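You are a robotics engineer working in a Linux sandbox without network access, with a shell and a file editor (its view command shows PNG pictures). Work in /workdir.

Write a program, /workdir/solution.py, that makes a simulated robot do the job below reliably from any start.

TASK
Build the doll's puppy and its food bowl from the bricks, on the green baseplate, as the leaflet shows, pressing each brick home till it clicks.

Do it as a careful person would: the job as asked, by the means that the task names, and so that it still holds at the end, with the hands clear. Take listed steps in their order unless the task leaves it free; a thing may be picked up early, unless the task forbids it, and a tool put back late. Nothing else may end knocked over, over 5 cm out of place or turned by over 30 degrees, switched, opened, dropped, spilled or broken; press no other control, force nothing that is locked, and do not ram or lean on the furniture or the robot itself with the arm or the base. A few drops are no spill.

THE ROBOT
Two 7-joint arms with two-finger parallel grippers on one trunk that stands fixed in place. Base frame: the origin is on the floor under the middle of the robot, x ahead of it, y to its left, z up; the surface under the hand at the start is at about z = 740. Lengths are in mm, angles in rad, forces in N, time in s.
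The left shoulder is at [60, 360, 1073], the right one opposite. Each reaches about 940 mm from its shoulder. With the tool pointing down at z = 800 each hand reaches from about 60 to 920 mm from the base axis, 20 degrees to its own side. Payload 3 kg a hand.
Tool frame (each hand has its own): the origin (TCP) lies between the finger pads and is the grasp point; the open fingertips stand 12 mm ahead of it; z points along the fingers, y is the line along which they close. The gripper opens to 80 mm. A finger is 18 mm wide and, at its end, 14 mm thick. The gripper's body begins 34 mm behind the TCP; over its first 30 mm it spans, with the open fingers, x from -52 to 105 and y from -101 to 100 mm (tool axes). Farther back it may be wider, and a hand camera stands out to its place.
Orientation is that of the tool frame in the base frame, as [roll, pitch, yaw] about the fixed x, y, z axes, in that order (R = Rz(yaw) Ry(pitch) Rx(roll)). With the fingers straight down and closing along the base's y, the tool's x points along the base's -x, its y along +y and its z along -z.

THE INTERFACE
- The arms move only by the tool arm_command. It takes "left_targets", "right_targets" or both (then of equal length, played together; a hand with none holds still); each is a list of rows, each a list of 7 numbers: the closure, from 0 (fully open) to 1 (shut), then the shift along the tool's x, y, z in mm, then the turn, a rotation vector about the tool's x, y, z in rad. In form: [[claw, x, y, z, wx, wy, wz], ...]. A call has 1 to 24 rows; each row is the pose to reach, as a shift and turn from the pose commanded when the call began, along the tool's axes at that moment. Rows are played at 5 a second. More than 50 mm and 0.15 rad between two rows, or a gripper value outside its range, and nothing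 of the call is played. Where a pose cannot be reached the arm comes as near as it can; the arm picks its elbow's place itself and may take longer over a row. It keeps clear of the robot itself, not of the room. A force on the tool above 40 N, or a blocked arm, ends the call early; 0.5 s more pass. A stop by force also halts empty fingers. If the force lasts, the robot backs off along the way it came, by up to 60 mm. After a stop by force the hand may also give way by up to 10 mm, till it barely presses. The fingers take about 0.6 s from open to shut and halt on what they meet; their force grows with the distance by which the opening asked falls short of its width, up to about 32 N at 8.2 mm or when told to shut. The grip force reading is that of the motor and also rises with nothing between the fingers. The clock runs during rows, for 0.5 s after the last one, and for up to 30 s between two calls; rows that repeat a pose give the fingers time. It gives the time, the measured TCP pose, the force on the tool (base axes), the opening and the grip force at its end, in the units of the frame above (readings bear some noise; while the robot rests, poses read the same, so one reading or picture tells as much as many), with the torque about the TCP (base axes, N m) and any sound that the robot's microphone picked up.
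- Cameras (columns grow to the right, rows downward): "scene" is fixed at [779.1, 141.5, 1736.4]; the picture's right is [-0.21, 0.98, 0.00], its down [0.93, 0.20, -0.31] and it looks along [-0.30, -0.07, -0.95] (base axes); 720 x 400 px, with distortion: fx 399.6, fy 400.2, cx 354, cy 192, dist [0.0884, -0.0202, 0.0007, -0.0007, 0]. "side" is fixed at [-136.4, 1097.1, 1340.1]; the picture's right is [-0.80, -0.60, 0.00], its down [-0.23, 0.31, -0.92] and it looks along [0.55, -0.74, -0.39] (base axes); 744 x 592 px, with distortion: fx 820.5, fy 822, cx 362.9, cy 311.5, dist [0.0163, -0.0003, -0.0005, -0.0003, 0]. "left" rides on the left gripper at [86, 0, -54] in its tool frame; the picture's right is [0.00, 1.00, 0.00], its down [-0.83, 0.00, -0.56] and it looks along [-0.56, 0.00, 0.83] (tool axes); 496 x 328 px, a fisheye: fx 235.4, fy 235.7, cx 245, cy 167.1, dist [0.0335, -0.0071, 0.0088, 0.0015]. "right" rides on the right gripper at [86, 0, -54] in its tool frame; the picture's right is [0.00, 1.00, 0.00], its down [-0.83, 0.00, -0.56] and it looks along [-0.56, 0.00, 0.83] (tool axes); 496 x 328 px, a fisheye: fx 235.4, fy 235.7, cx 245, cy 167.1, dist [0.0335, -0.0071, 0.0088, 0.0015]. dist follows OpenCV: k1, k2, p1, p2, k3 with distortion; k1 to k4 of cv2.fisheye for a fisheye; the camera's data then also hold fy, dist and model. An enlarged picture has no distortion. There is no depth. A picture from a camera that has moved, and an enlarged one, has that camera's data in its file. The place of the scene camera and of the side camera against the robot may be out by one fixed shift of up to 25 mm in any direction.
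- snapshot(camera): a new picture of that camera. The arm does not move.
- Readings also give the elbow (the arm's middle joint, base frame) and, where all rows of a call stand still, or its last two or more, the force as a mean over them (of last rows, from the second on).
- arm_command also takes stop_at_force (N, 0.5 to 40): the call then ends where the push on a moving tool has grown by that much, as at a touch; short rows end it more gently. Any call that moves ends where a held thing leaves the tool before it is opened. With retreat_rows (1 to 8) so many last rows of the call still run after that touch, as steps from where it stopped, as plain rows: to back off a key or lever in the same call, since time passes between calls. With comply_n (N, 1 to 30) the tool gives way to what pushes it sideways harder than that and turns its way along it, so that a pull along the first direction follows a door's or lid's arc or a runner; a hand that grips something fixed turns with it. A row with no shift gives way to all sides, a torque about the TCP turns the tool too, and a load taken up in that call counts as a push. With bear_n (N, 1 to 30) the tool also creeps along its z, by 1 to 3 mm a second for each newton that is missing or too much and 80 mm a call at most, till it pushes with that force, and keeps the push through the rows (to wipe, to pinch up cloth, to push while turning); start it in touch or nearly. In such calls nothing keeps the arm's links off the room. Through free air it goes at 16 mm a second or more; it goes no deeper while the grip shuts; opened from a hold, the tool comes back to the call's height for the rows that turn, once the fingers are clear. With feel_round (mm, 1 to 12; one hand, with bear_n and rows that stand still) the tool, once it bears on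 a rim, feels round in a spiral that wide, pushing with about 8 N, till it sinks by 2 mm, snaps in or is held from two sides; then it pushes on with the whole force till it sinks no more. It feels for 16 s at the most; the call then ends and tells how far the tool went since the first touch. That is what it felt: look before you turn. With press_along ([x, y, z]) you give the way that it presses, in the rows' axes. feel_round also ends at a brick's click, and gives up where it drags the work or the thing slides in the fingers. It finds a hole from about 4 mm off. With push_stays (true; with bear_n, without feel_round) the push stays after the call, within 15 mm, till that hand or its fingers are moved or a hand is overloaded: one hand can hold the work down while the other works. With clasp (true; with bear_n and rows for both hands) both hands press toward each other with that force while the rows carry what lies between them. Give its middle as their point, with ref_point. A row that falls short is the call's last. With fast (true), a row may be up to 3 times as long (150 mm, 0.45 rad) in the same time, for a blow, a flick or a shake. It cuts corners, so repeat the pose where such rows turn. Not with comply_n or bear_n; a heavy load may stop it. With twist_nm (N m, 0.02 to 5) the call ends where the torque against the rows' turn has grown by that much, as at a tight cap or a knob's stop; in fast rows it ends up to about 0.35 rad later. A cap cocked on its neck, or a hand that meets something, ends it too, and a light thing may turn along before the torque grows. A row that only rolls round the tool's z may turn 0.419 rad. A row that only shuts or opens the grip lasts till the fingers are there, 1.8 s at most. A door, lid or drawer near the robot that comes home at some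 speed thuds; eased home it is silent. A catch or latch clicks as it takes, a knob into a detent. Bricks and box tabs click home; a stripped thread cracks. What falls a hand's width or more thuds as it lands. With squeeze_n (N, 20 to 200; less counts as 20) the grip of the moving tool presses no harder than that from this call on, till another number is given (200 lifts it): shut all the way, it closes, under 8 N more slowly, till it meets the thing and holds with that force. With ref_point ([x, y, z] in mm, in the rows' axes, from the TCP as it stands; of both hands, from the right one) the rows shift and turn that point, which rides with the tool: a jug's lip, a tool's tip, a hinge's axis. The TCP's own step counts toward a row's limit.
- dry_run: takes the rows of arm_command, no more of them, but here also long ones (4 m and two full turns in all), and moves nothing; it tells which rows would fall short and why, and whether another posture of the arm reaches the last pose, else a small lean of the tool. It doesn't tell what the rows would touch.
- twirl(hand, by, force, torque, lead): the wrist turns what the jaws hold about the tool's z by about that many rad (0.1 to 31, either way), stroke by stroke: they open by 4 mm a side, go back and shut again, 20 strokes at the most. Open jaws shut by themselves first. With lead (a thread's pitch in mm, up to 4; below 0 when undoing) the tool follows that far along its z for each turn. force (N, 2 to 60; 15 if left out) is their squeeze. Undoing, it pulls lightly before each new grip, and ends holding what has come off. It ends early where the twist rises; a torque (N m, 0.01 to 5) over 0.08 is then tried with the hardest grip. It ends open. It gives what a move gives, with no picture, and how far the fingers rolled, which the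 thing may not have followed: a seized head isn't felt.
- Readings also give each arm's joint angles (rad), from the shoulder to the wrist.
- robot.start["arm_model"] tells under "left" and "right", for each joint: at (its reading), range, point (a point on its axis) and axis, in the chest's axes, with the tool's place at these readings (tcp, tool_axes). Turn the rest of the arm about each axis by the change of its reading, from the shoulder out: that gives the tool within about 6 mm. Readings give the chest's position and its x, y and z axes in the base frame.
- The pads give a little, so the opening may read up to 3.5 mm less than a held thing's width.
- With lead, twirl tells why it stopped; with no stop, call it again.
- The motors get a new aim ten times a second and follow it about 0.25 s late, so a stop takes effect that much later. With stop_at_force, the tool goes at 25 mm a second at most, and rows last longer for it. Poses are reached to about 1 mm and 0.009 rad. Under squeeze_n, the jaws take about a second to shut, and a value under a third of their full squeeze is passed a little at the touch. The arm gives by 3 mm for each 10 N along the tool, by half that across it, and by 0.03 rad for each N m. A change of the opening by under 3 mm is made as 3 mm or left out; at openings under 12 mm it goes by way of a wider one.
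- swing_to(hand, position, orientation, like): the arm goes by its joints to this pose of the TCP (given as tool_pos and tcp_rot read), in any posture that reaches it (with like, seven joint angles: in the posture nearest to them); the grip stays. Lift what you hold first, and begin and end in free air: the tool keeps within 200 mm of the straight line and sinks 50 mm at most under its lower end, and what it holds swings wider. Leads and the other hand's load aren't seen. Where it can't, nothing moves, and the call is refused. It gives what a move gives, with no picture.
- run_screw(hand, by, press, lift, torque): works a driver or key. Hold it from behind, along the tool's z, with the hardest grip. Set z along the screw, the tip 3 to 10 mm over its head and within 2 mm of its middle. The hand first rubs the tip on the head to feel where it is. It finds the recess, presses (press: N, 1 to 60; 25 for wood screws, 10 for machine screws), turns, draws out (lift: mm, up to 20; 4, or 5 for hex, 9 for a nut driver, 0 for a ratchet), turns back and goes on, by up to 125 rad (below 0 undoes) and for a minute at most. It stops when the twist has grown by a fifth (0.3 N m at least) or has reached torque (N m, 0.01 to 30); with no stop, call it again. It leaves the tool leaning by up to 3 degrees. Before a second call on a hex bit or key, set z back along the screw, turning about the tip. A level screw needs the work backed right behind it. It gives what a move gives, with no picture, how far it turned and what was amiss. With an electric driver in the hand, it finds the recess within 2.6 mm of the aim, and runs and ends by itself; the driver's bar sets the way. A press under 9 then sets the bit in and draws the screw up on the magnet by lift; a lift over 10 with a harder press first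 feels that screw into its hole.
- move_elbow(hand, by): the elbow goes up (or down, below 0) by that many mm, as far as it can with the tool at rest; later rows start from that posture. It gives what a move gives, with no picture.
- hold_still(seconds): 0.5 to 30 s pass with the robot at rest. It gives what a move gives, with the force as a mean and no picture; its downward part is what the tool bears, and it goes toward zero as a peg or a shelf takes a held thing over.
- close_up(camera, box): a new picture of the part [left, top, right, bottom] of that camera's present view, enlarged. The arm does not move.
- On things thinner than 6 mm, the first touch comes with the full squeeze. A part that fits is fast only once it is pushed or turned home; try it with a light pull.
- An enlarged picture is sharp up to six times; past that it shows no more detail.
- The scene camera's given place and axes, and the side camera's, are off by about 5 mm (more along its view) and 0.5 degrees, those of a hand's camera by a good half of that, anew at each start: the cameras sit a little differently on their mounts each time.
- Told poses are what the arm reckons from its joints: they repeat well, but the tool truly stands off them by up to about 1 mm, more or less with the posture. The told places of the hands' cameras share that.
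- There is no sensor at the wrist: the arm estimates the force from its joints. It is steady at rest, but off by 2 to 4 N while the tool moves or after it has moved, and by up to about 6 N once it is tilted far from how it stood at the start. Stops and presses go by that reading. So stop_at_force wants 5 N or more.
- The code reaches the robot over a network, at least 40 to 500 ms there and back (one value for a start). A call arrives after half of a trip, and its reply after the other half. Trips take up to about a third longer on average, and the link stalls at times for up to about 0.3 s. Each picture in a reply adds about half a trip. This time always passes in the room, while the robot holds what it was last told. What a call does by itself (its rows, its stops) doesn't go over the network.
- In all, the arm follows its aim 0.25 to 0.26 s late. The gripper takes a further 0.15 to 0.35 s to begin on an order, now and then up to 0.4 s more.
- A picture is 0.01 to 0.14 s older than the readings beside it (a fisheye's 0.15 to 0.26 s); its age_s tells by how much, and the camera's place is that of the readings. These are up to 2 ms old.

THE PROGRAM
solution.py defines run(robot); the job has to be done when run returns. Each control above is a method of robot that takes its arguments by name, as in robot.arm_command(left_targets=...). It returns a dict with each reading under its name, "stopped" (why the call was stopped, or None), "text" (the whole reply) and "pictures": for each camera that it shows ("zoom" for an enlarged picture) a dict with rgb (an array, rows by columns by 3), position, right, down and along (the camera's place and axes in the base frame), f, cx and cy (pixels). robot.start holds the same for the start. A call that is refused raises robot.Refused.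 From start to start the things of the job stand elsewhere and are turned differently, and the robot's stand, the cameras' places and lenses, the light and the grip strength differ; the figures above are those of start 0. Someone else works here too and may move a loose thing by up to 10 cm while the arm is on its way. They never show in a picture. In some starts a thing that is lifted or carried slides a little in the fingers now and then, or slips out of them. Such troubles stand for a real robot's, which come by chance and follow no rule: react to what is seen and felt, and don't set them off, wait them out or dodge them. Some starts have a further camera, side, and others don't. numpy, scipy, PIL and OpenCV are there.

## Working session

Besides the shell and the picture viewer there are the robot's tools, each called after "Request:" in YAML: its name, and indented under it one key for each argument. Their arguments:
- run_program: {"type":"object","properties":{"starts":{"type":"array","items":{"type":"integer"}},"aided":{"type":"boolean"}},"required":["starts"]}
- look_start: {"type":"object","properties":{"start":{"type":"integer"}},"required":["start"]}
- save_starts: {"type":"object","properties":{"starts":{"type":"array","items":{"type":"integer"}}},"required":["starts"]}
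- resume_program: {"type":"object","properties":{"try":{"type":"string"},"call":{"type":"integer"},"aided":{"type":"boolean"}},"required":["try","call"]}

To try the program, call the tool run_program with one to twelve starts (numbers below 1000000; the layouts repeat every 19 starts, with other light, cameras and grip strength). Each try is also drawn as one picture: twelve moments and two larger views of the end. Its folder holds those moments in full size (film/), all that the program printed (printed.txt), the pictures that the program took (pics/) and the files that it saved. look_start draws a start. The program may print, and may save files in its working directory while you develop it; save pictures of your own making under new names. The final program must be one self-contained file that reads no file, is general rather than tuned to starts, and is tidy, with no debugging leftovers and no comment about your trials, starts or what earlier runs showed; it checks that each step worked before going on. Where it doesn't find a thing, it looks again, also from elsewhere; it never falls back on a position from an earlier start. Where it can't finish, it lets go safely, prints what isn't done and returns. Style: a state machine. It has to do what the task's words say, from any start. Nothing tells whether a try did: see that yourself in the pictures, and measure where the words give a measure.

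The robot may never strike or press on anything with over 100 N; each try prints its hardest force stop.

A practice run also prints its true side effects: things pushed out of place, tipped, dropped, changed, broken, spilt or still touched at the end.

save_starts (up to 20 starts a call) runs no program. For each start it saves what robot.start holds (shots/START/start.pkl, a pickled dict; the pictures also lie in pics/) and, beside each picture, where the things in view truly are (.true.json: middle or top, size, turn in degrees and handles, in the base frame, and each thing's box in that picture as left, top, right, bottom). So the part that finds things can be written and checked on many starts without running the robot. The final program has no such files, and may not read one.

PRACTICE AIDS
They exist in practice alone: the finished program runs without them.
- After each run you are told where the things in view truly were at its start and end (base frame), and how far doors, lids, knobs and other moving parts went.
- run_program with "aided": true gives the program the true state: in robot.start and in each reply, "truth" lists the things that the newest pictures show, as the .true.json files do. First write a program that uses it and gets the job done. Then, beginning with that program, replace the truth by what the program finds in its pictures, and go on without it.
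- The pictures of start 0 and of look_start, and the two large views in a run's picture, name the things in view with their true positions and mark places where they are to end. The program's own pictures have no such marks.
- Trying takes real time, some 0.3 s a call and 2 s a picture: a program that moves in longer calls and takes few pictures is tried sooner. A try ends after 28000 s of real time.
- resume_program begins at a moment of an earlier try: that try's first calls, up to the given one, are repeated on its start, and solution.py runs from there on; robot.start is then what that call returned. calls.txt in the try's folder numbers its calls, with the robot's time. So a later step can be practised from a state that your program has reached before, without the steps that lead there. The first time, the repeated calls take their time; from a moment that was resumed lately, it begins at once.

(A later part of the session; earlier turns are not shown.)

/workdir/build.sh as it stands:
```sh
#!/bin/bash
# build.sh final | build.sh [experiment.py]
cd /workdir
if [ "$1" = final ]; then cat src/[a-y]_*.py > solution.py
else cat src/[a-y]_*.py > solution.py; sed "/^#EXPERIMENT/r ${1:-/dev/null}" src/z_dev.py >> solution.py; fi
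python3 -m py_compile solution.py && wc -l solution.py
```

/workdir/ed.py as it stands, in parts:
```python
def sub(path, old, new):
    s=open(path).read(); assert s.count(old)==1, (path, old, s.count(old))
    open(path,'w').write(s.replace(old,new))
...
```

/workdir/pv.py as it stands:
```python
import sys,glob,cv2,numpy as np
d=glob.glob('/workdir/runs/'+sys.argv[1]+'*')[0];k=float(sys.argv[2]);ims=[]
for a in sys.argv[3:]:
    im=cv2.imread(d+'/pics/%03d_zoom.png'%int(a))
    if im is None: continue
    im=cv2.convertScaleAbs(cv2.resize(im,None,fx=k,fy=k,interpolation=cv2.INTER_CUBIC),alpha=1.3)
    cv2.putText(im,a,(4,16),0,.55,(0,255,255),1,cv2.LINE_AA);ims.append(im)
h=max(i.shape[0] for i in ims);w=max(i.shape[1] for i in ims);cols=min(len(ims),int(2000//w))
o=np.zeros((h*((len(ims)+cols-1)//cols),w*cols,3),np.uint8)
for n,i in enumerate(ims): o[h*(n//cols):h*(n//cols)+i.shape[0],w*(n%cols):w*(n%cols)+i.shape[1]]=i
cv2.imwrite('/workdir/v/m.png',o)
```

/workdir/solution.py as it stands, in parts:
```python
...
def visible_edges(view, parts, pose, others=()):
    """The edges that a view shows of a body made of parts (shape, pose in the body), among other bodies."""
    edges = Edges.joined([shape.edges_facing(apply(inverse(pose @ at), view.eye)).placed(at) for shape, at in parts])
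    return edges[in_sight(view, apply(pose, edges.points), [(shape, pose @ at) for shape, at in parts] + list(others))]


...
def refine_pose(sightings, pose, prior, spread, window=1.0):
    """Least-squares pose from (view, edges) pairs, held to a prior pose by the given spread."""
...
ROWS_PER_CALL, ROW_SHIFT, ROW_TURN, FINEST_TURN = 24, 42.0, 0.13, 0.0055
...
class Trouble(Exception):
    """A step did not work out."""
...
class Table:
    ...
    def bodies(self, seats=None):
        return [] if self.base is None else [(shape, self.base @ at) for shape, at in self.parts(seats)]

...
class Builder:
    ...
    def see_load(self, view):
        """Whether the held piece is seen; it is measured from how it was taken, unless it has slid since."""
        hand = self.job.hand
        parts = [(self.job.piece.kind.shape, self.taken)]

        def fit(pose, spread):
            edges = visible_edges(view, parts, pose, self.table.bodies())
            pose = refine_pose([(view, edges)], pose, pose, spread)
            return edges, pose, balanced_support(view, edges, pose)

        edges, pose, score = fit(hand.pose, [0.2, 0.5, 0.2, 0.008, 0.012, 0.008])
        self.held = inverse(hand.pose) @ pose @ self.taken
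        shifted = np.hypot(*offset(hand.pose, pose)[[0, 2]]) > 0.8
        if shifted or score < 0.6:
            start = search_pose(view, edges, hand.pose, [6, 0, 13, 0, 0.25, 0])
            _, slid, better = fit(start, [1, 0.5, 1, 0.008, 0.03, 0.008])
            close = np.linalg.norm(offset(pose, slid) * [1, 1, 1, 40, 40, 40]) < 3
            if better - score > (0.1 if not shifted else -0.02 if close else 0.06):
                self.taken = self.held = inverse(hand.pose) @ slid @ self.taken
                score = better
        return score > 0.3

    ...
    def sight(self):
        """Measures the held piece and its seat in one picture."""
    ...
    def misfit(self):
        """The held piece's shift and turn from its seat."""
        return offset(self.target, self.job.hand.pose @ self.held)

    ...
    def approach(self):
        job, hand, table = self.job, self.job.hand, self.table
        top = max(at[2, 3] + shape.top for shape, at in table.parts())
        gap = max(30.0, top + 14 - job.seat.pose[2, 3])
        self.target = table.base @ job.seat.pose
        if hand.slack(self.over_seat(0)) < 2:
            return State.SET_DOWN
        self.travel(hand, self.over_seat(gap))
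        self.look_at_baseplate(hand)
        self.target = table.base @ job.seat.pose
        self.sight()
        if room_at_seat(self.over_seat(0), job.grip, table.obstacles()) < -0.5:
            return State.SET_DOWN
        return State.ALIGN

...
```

View /workdir/v/m.png

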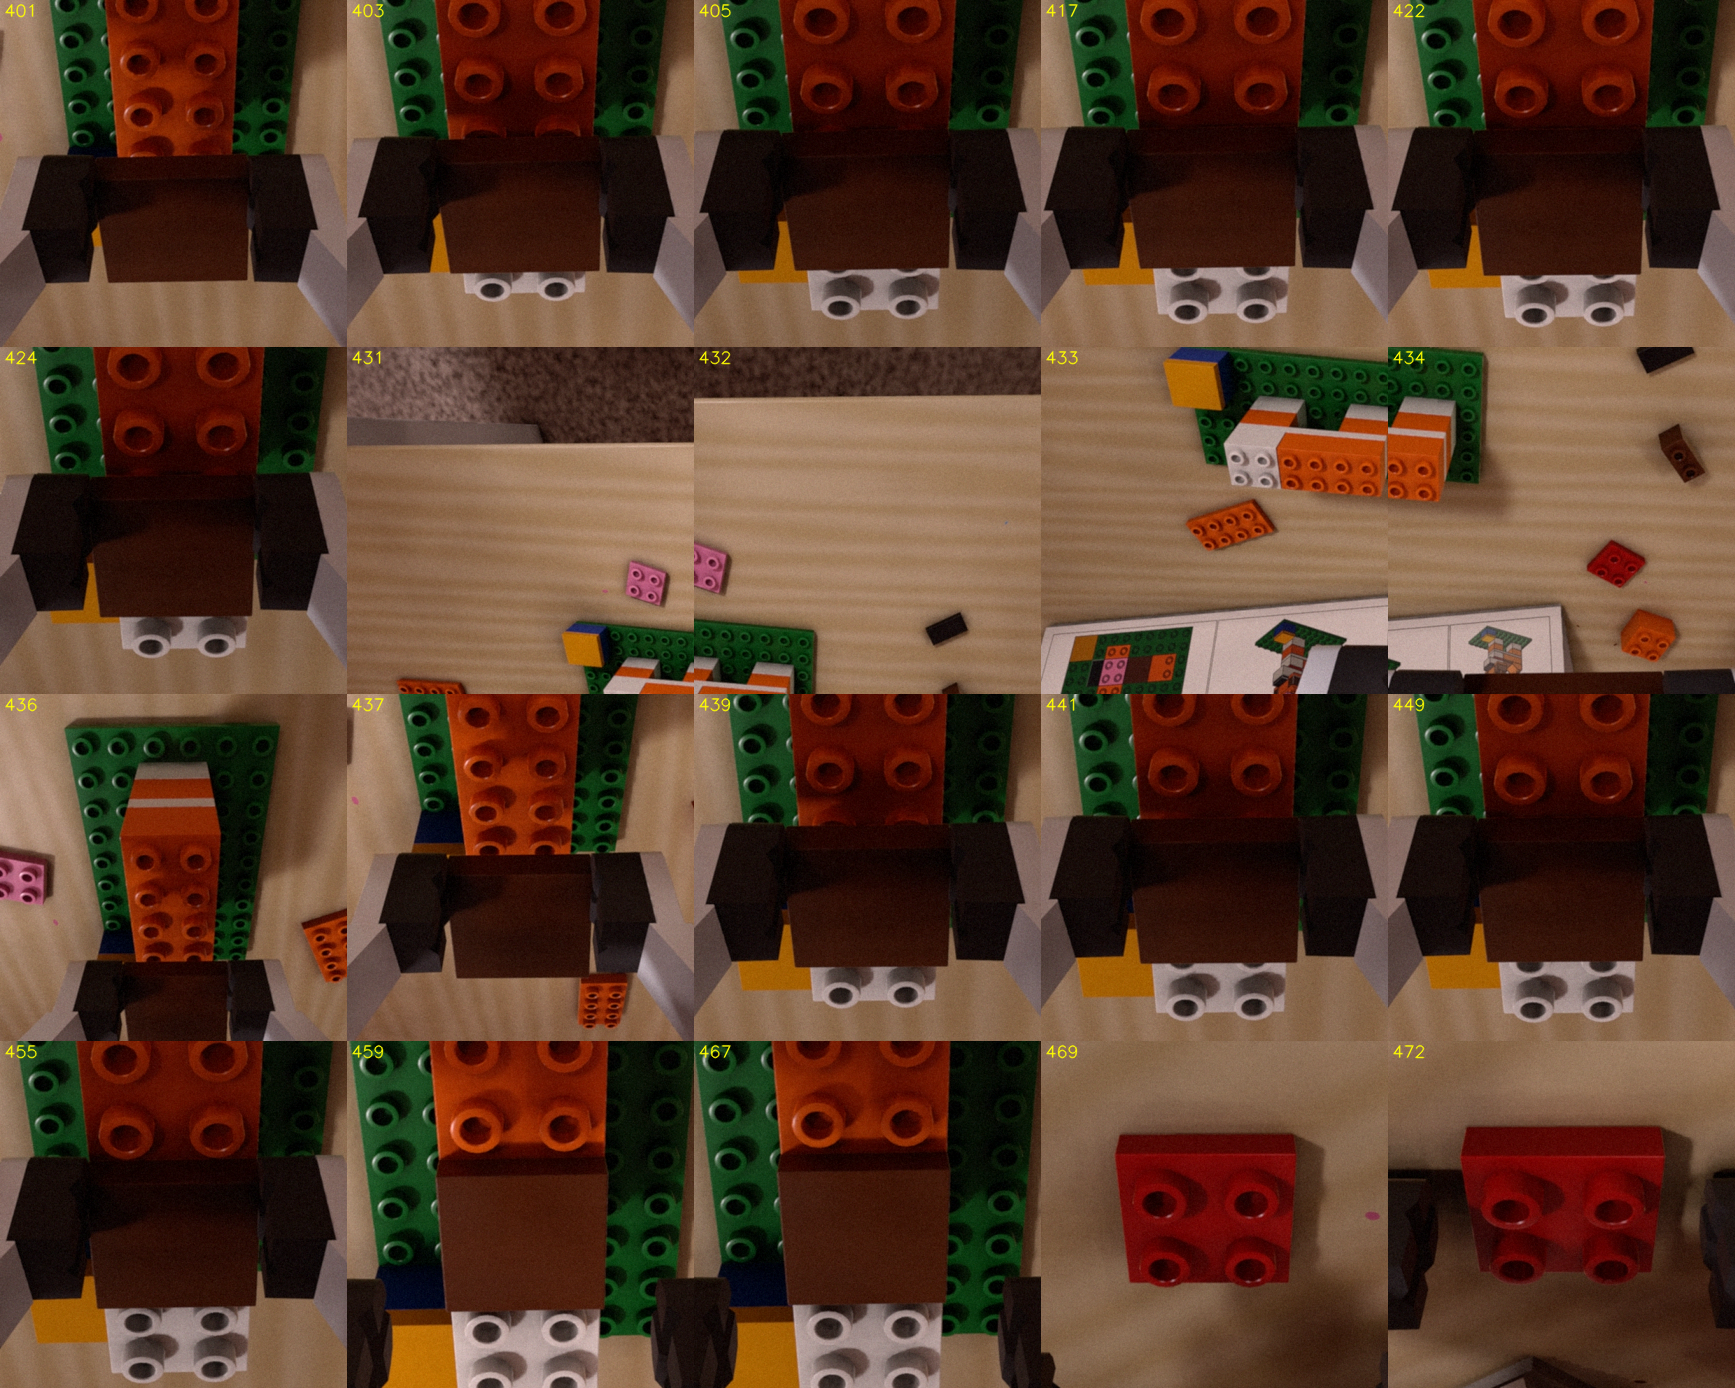

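```bash
cd /workdir && sed -n 58,82p runs/037_start63/calls.txt; python3 pv.py 037_start63 0.7 59 61 63 68 72 76 80 85 86 88 95 96 98 99 103 105 108 111 127 131
```

```text
58 67.7 s arm_command
59 67.9 s close_up
60 69.7 s arm_command
61 71.2 s arm_command
62 71.3 s close_up
63 78.1 s arm_command
64 81.5 s arm_command
65 81.6 s close_up
66 83.0 s arm_command
67 84.9 s arm_command
68 85.0 s close_up
69 87.2 s arm_command
70 92.7 s arm_command
71 93.8 s arm_command
72 93.9 s close_up
73 94.3 s close_up
74 95.8 s arm_command
75 96.0 s close_up
76 97.5 s arm_command
77 98.7 s hold_still
78 100.0 s hold_still
79 101.1 s arm_command
80 103.5 s arm_command
81 103.7 s close_up
82 103.9 s close_up
```

View /workdir/v/m.png

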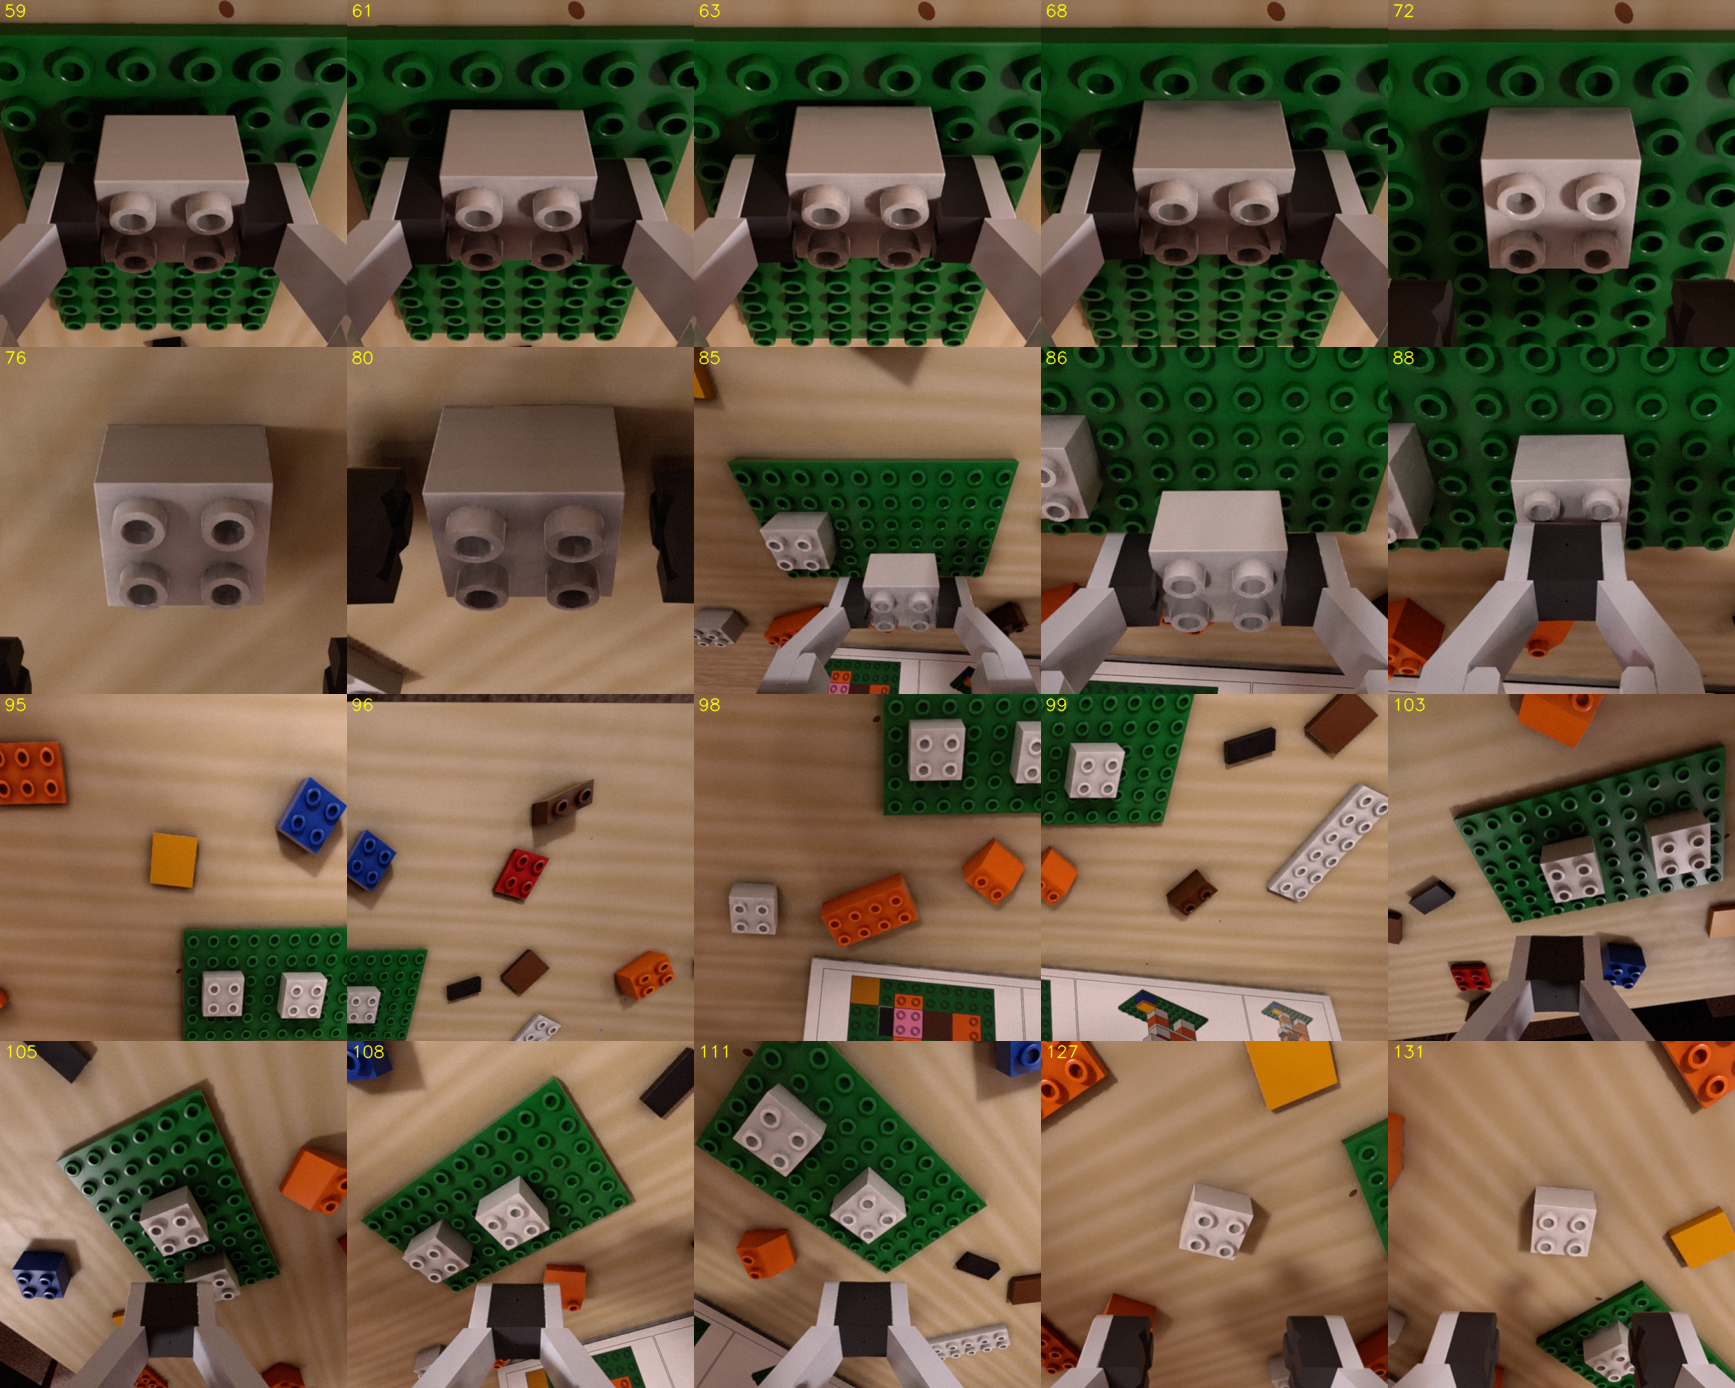

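```bash
cd /workdir && cat src/z_dev.py | head -120; cat ed.py; grep -n -i -E "\b(trial|debug|todo|earlier|tuned|start [0-9]|run [0-9]|truth|open\(|pickle|imwrite)" solution.py
```

```text
# ================================================================ DEV HOOKS
import time as _t, pickle as _pk, builtins as _b, traceback as _tb
np.set_printoptions(precision=2, suppress=True, linewidth=220)
_LOG = open('log.txt', 'w'); _STOCK = open('stock.txt', 'w'); _REC = []; _S = {'calls': 0, 't': 0, 'truth': None, 'state': '', 'b': None, 'T0': _t.time()}
def log(*a):
    if _S.get('sup'): a = (*a, 'pic', *_S.pop('sup'))
    _b.print('%6.1f' % _S['t'], *a, file=_LOG, flush=True)
def print(*a):
    log('PRINT', *a)
    if 'not done' not in str(a[0]): _say('%.0f' % _S['t'], *[str(x)[:110] for x in a])
def _say(*a):
    _S['said'] = _S.get('said', 0) + 1
    if _S['said'] <= DEV.get('lines', 8): _b.print(*a)
def _ps(p): return '[%.1f %.1f %.1f | %.1f]' % (*p[:3, 3], np.degrees(heading(p)))
def _wrap(cls, name, after):
    f = getattr(cls, name) if cls else globals()[name]
    def g(*a, **k):
        r = f(*a, **k); after(r, *a, **k); return r
    setattr(cls, name, g) if cls else globals().__setitem__(name, g)
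class _Robot:
    def __init__(s, r): s.r = r; s.start = r.start; s.Refused = r.Refused
    def __getattr__(s, name):
        f = getattr(s.r, name)
        def g(**k):
            _S['calls'] += 1; r = f(**k); _S['t'] = r.get('t', _S['t'])
            if 'left_tool_pos' in r: _S['last'] = r
            if r.get('truth'): _S['truth'] = r['truth']
            ex = [l for l in r['text'].split('\n') if 'heard' in l or 'stopped' in l or 'short' in l or 'bear' in l]
            if name == 'arm_command':
                side = 'left' if 'left_targets' in k else 'right'
                log('   cmd', side[0], len(k[side + '_targets']), {a: b for a, b in k.items() if 'targets' not in a} or '', r[side + '_tool_pos'], 'F', r[side + '_wrist_force'], 'w', r[side + '_width'], 'j', *np.round(r[side + '_joint angles'], 1), *ex)
            elif ex: log('   ', name, *ex)
            return r
        return g
def _err():
    b = _S['b']; h = b.job.hand.pose; F = level(*b.target[:3, 3], heading(h) + np.pi)
    e = offset(b.target, h @ b.held); M = F[:3, :3].T @ b.target[:3, :3]
    return np.r_[M @ e[:3], M @ e[3:] * 1e3]
_wrap(Hand, 'sink', lambda r, h, d, *a: _S['b'].held is not None and _S['state'] == 'press' and log('   SUNK %.1f' % d, _err(), 'clicks', max(0, _S['b'].joints - _S['b'].joints_before), 'F', h.push, 'gap %.1f' % _S['b'].gap()))
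_wrap(Builder, 'align', lambda r, b: log('   ALIGNED', PLAN.index(b.job.seat), _err()))
def _photo(v, h, *a):
    b = _S['b']; n = len(_REC); v.n = n
    _REC.append(dict(n=n, state=_S['state'], jpg=cv2.imencode('.jpg', v.rgb, [1, 93])[1], pose=v.pose, f=v.focal, c=v.centre, tool=h.pose, w=h.width, side=h.side,
                     held=b.held, taken=b.taken, kind=b.job and KINDS.index(b.job.piece.kind), seat=b.job and b.job.seat and PLAN.index(b.job.seat), hold=b.job and b.job.grip.hold, target=b.target, base=b.table.base, built=[PLAN.index(s) for s in b.table.built], fits=[], loose=[(KINDS.index(p.kind), p.pose) for p in b.table.loose], tag=_S.get('tag')))
_wrap(Hand, 'photograph', _photo)
def _sup(r, v, e, p):
    if hasattr(v, 'n'): _REC[v.n]['fits'].append((r, v.project(apply(p, e.points)).astype(np.float16), p))
    if hasattr(v, 'n') and _S['state'] != 'reach': _S.setdefault('sup', []).append('%d:%.2f' % (v.n, r))
_wrap(None, 'balanced_support', _sup)
_wrap(Builder, 'look_at_piece', lambda r, b, h, p: log('   seen pic', len(_REC) - 1, r[1].kind.name, '%.2f' % r[1].score, _ps(r[1].pose), 'expected', _ps(p.pose)))
_wrap(Builder, 'sight', lambda r, b, **k: log('   sight err', _err(), 'held', offset(inverse(b.job.grip.hold), b.held) * [1, 1, 1, 1e3, 1e3, 1e3], 'gap %.1f' % b.gap(), 'seat', offset(b.table.base @ b.job.seat.pose, b.target) * [1, 1, 1, 1e3, 1e3, 1e3]))
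_wrap(Builder, 'grasp', lambda r, b: b.held is not None and log('   TAKEN', offset(np.eye(4), b.taken @ b.job.grip.hold) * [1, 1, 1, 1e3, 1e3, 1e3], 'z %.2f' % ((b.job.hand.pose @ b.taken)[2, 3] - TABLE)))
def _seeload(b, v, f=Builder.see_load):
    t = b.taken
    try: return f(b, v)
    finally:
        if b.taken is not t: log('   SLID', offset(np.eye(4), b.taken @ inverse(t)) * [1, 1, 1, 1e3, 1e3, 1e3], 'w', b.job.hand.width)
Builder.see_load = _seeload
_wrap(Hand, 'calibrate', lambda r, h: log('   calibrated', r, h.mount[:3, 3]))
def _stock(r, t, scans):
    log('   stock', None if t.base is None else _ps(t.base), 'missing', [k.name for k in t.missing()], len(t.loose))
    _b.print(*['%s %s %.2f' % (p.kind.name, _ps(p.pose), p.score) for p in t.loose], '', sep='\n', file=_STOCK, flush=True)
_wrap(Table, 'take_stock', _stock)
def _tilt(p): return np.degrees(np.arccos(np.clip(p[2, 2], -1, 1)))
def _stray(p, views, kind, place, known, build):
    m = 'HUNT %s at %s pics %d.. -> %s' % (kind.name, place[:2].round(), views[0].n, p and '%s tilt %.0f score %.2f' % (_ps(p.pose), _tilt(p.pose), p.score))
    log('  ', m); _say('%.0f' % _S['t'], m)
    _REC[views[0].n]['hunt'] = (KINDS.index(kind), place, [((KINDS + [BASEPLATE]).index(k.kind), k.pose) for k in known], p and p.pose, len(views), _S['truth'])
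_wrap(None, 'find_stray', _stray)
_wrap(Table, 'locate_baseplate', lambda r, t, scans: (log('   base', t.base is not None and _ps(t.base)), _S.setdefault('scans', []).append([(cv2.imencode('.jpg', p.rgb, [1, 95])[1], p.pose, p.focal, p.centre, p.gripper) for p, l in scans])))
def _job(j, t):
    if j and j.piece.astray: log('   RESCUE tilt %.0f -> %.0f lean %.0f/%.0f side %.2f share %.2f shove %d' % (_tilt(j.source), _tilt(j.spot), 180 - _tilt(j.tool), 180 - _tilt(j.spot @ j.grip.hold), j.hand.side_lean(j.tool), pad_share(j.piece.kind.shape, j.grip.hold, 0), j.sliding))
    if j: log('   JOB', j.hand.side, j.piece.kind.name, _ps(j.source @ j.grip.hold), 'seat', j.seat and PLAN.index(j.seat), 'spot', j.spot is not None and _ps(j.spot), 'cost %.0f grip %.0f w %.0f open %.0f slack %.0f' % (j.cost, j.grip.cost, j.grip.width, j.opening, j.hand.slack(j.source @ j.grip.hold)))
_wrap(Table, 'next_job', _job)
import io as _io, zlib as _zl, base64 as _b64
_NAMED = [*PLAN, *KINDS, BASEPLATE, *[k.shape for k in KINDS]]; _BIG = {}; _STATES = {}
class _P(_pk.Pickler):
    def persistent_id(s, o):
        if isinstance(o, type) and globals().get(o.__name__) is o and o.__module__ == __name__: return ('g', o.__name__)
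        if isinstance(o, State): return ('r', 1)
        if isinstance(o, (Seat, Kind, Shape)): return ('n', [x is o for x in _NAMED].index(True))
        if isinstance(o, _Robot): return ('r', 0)
        if isinstance(o, View): return ('r', 1)
        if isinstance(o, np.ndarray) and o.size > 3000: _BIG[id(o)] = o; return ('b', id(o))
class _U(_pk.Unpickler):
    def persistent_load(s, p): return {'g': globals(), 'n': _NAMED, 'r': [s.robot, None], 'b': s.big}[p[0]][p[1]]
def _state(name):
    f = getattr(Builder, name)
    def g(b):
        _S['state'] = name; _S['b'] = b; log(name.upper(), '(real %.0f call %d)' % (_t.time() - _S['T0'], _S['calls']))
        buf = _io.BytesIO(); _P(buf).dump(b); _STATES[_S['calls'], name] = buf.getvalue()
        if name == 'choose' and len(b.table.built) >= DEV.get('stop', 99) or b.detours > DEV.get('troubles', 99) and name != 'finish': return State.FINISH
        try: return f(b)
        except Exception as e:
            if not isinstance(e, Trouble): log(_tb.format_exc()); _say('EXC', _tb.format_exc()[-200:])
            raise
    setattr(Builder, name, g)
DEV = {}
#EXPERIMENT
for _s in State:
    if _s is not State.DONE: _state(_s.name.lower())
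def run(robot):
    try:
        if 'resume' in DEV:
            _S['calls'], name, blob, big = _pk.loads(_zl.decompress(_b64.b64decode(DEV['resume'])))
            u = _U(_io.BytesIO(blob)); u.robot = _Robot(robot); u.big = big; b = _S['b'] = u.load(); b.detours = 0
            DEV.get('patch', id)(b); b.state = State[DEV.get('state', name).upper()]; b.run()
        else: Builder(_Robot(robot)).run()
    except Exception:
        log(_tb.format_exc()); _b.print(_tb.format_exc()[-900:])
    finally:
        _pk.dump(dict(rec=_REC, scans=_S.get('scans')), open('rec.pkl', 'wb'))
        _pk.dump((_STATES, _BIG), open('states.pkl', 'wb'))
        _b.print('built', len(_S['b'].table.built), 'troubles', _S['b'].detours, 'real %.0f' % (_t.time() - _S['T0']))
def sub(path, old, new):
    s=open(path).read(); assert s.count(old)==1, (path, old, s.count(old))
    open(path,'w').write(s.replace(old,new))
def between(path, a, b, new):
    s=open(path).read(); i=s.index(a); j=s.index(b,i) if b else len(s)
    open(path,'w').write(s[:i]+new+s[j:])
A,V,C,D,P,B,Z=['src/'+n+'.py' for n in 'a_model b_vision c_finding d_arm e_planning f_builder z_dev'.split()]
```

```bash
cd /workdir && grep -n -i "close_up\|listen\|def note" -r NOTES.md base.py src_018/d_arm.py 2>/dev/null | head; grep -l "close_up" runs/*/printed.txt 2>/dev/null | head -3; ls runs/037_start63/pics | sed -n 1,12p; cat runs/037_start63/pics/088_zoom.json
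```

```text
base.py:29:        r=s.robot.close_up(camera=s.hand,box=[float(b) for b in box]);p=r['pictures']['zoom']
base.py:50:    r=a.robot.close_up(camera=a.hand,box=[float(b) for b in box]);p=r['pictures']['zoom']
src_018/d_arm.py:35:    def note(self, reply):
src_018/d_arm.py:40:        self.listen(reply)
src_018/d_arm.py:42:    def listen(self, reply):
src_018/d_arm.py:155:        reply = self.robot.close_up(camera=self.side, box=[*map(float, low), *map(float, high)])
src_018/d_arm.py:156:        self.listen(reply)
000_left.json
000_left.png
000_right.json
000_right.png
000_scene.json
000_scene.png
000_side.json
000_side.png
002_zoom.json
002_zoom.png
004_zoom.json
004_zoom.png
{"position": [473.4, 66.0, 842.6], "right": [-0.021, 0.9998, 0.0031], "down": [0.8227, 0.0155, 0.5682], "along": [0.5681, 0.0145, -0.8229], "f": 525.5, "cx": 280.0, "cy": 97.2, "age_s": 0.222}
```

```bash
cd /workdir && python3 - <<'EOF'
from ed import *
sub(B, '''        hand = self.job.hand
        parts = [(self.job.piece.kind.shape, self.taken)]

        def fit(pose, spread):''', '''        hand, kind = self.job.hand, self.job.piece.kind
        if not hand.holding:
            raise Trouble(f"the {kind.name} has slipped out of the fingers")

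        def fit(pose, spread):''')
sub(B, '''            edges = visible_edges(view, parts, pose, self.table.bodies())
            pose = refine_pose([(view, edges)], pose, pose, spread)''', '''            edges = visible_edges(view, [(kind.shape, self.taken)], pose, self.table.bodies())
            pose = refine_pose([(view, edges)], pose, pose, spread)''')
sub(B, '''                self.sight()
        for tolerance in np.arange(0.25, 0.6, 0.04):''', '''                self.sight()
        if np.linalg.norm(self.misfit()[3:]) > ROW_TURN:
            raise Trouble(f"the {seat.kind.name} has turned in the fingers")
        for tolerance in np.arange(0.25, 0.6, 0.04):''')
EOF
./build.sh final && diff final_037.py solution.py; awk 'length>120' solution.py | wc -l; python3 -m pyflakes solution.py 2>&1 | head; cp solution.py final_038.py
```

```text
2151 solution.py
1823,1824c1823,1825
<         hand = self.job.hand
<         parts = [(self.job.piece.kind.shape, self.taken)]
---
>         hand, kind = self.job.hand, self.job.piece.kind
>         if not hand.holding:
>             raise Trouble(f"the {kind.name} has slipped out of the fingers")
1827c1828
<             edges = visible_edges(view, parts, pose, self.table.bodies())
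---
>             edges = visible_edges(view, [(kind.shape, self.taken)], pose, self.table.bodies())
2030a2032,2033
>         if np.linalg.norm(self.misfit()[3:]) > ROW_TURN:
>             raise Trouble(f"the {seat.kind.name} has turned in the fingers")
0
python3.13: No module named pyflakes
```

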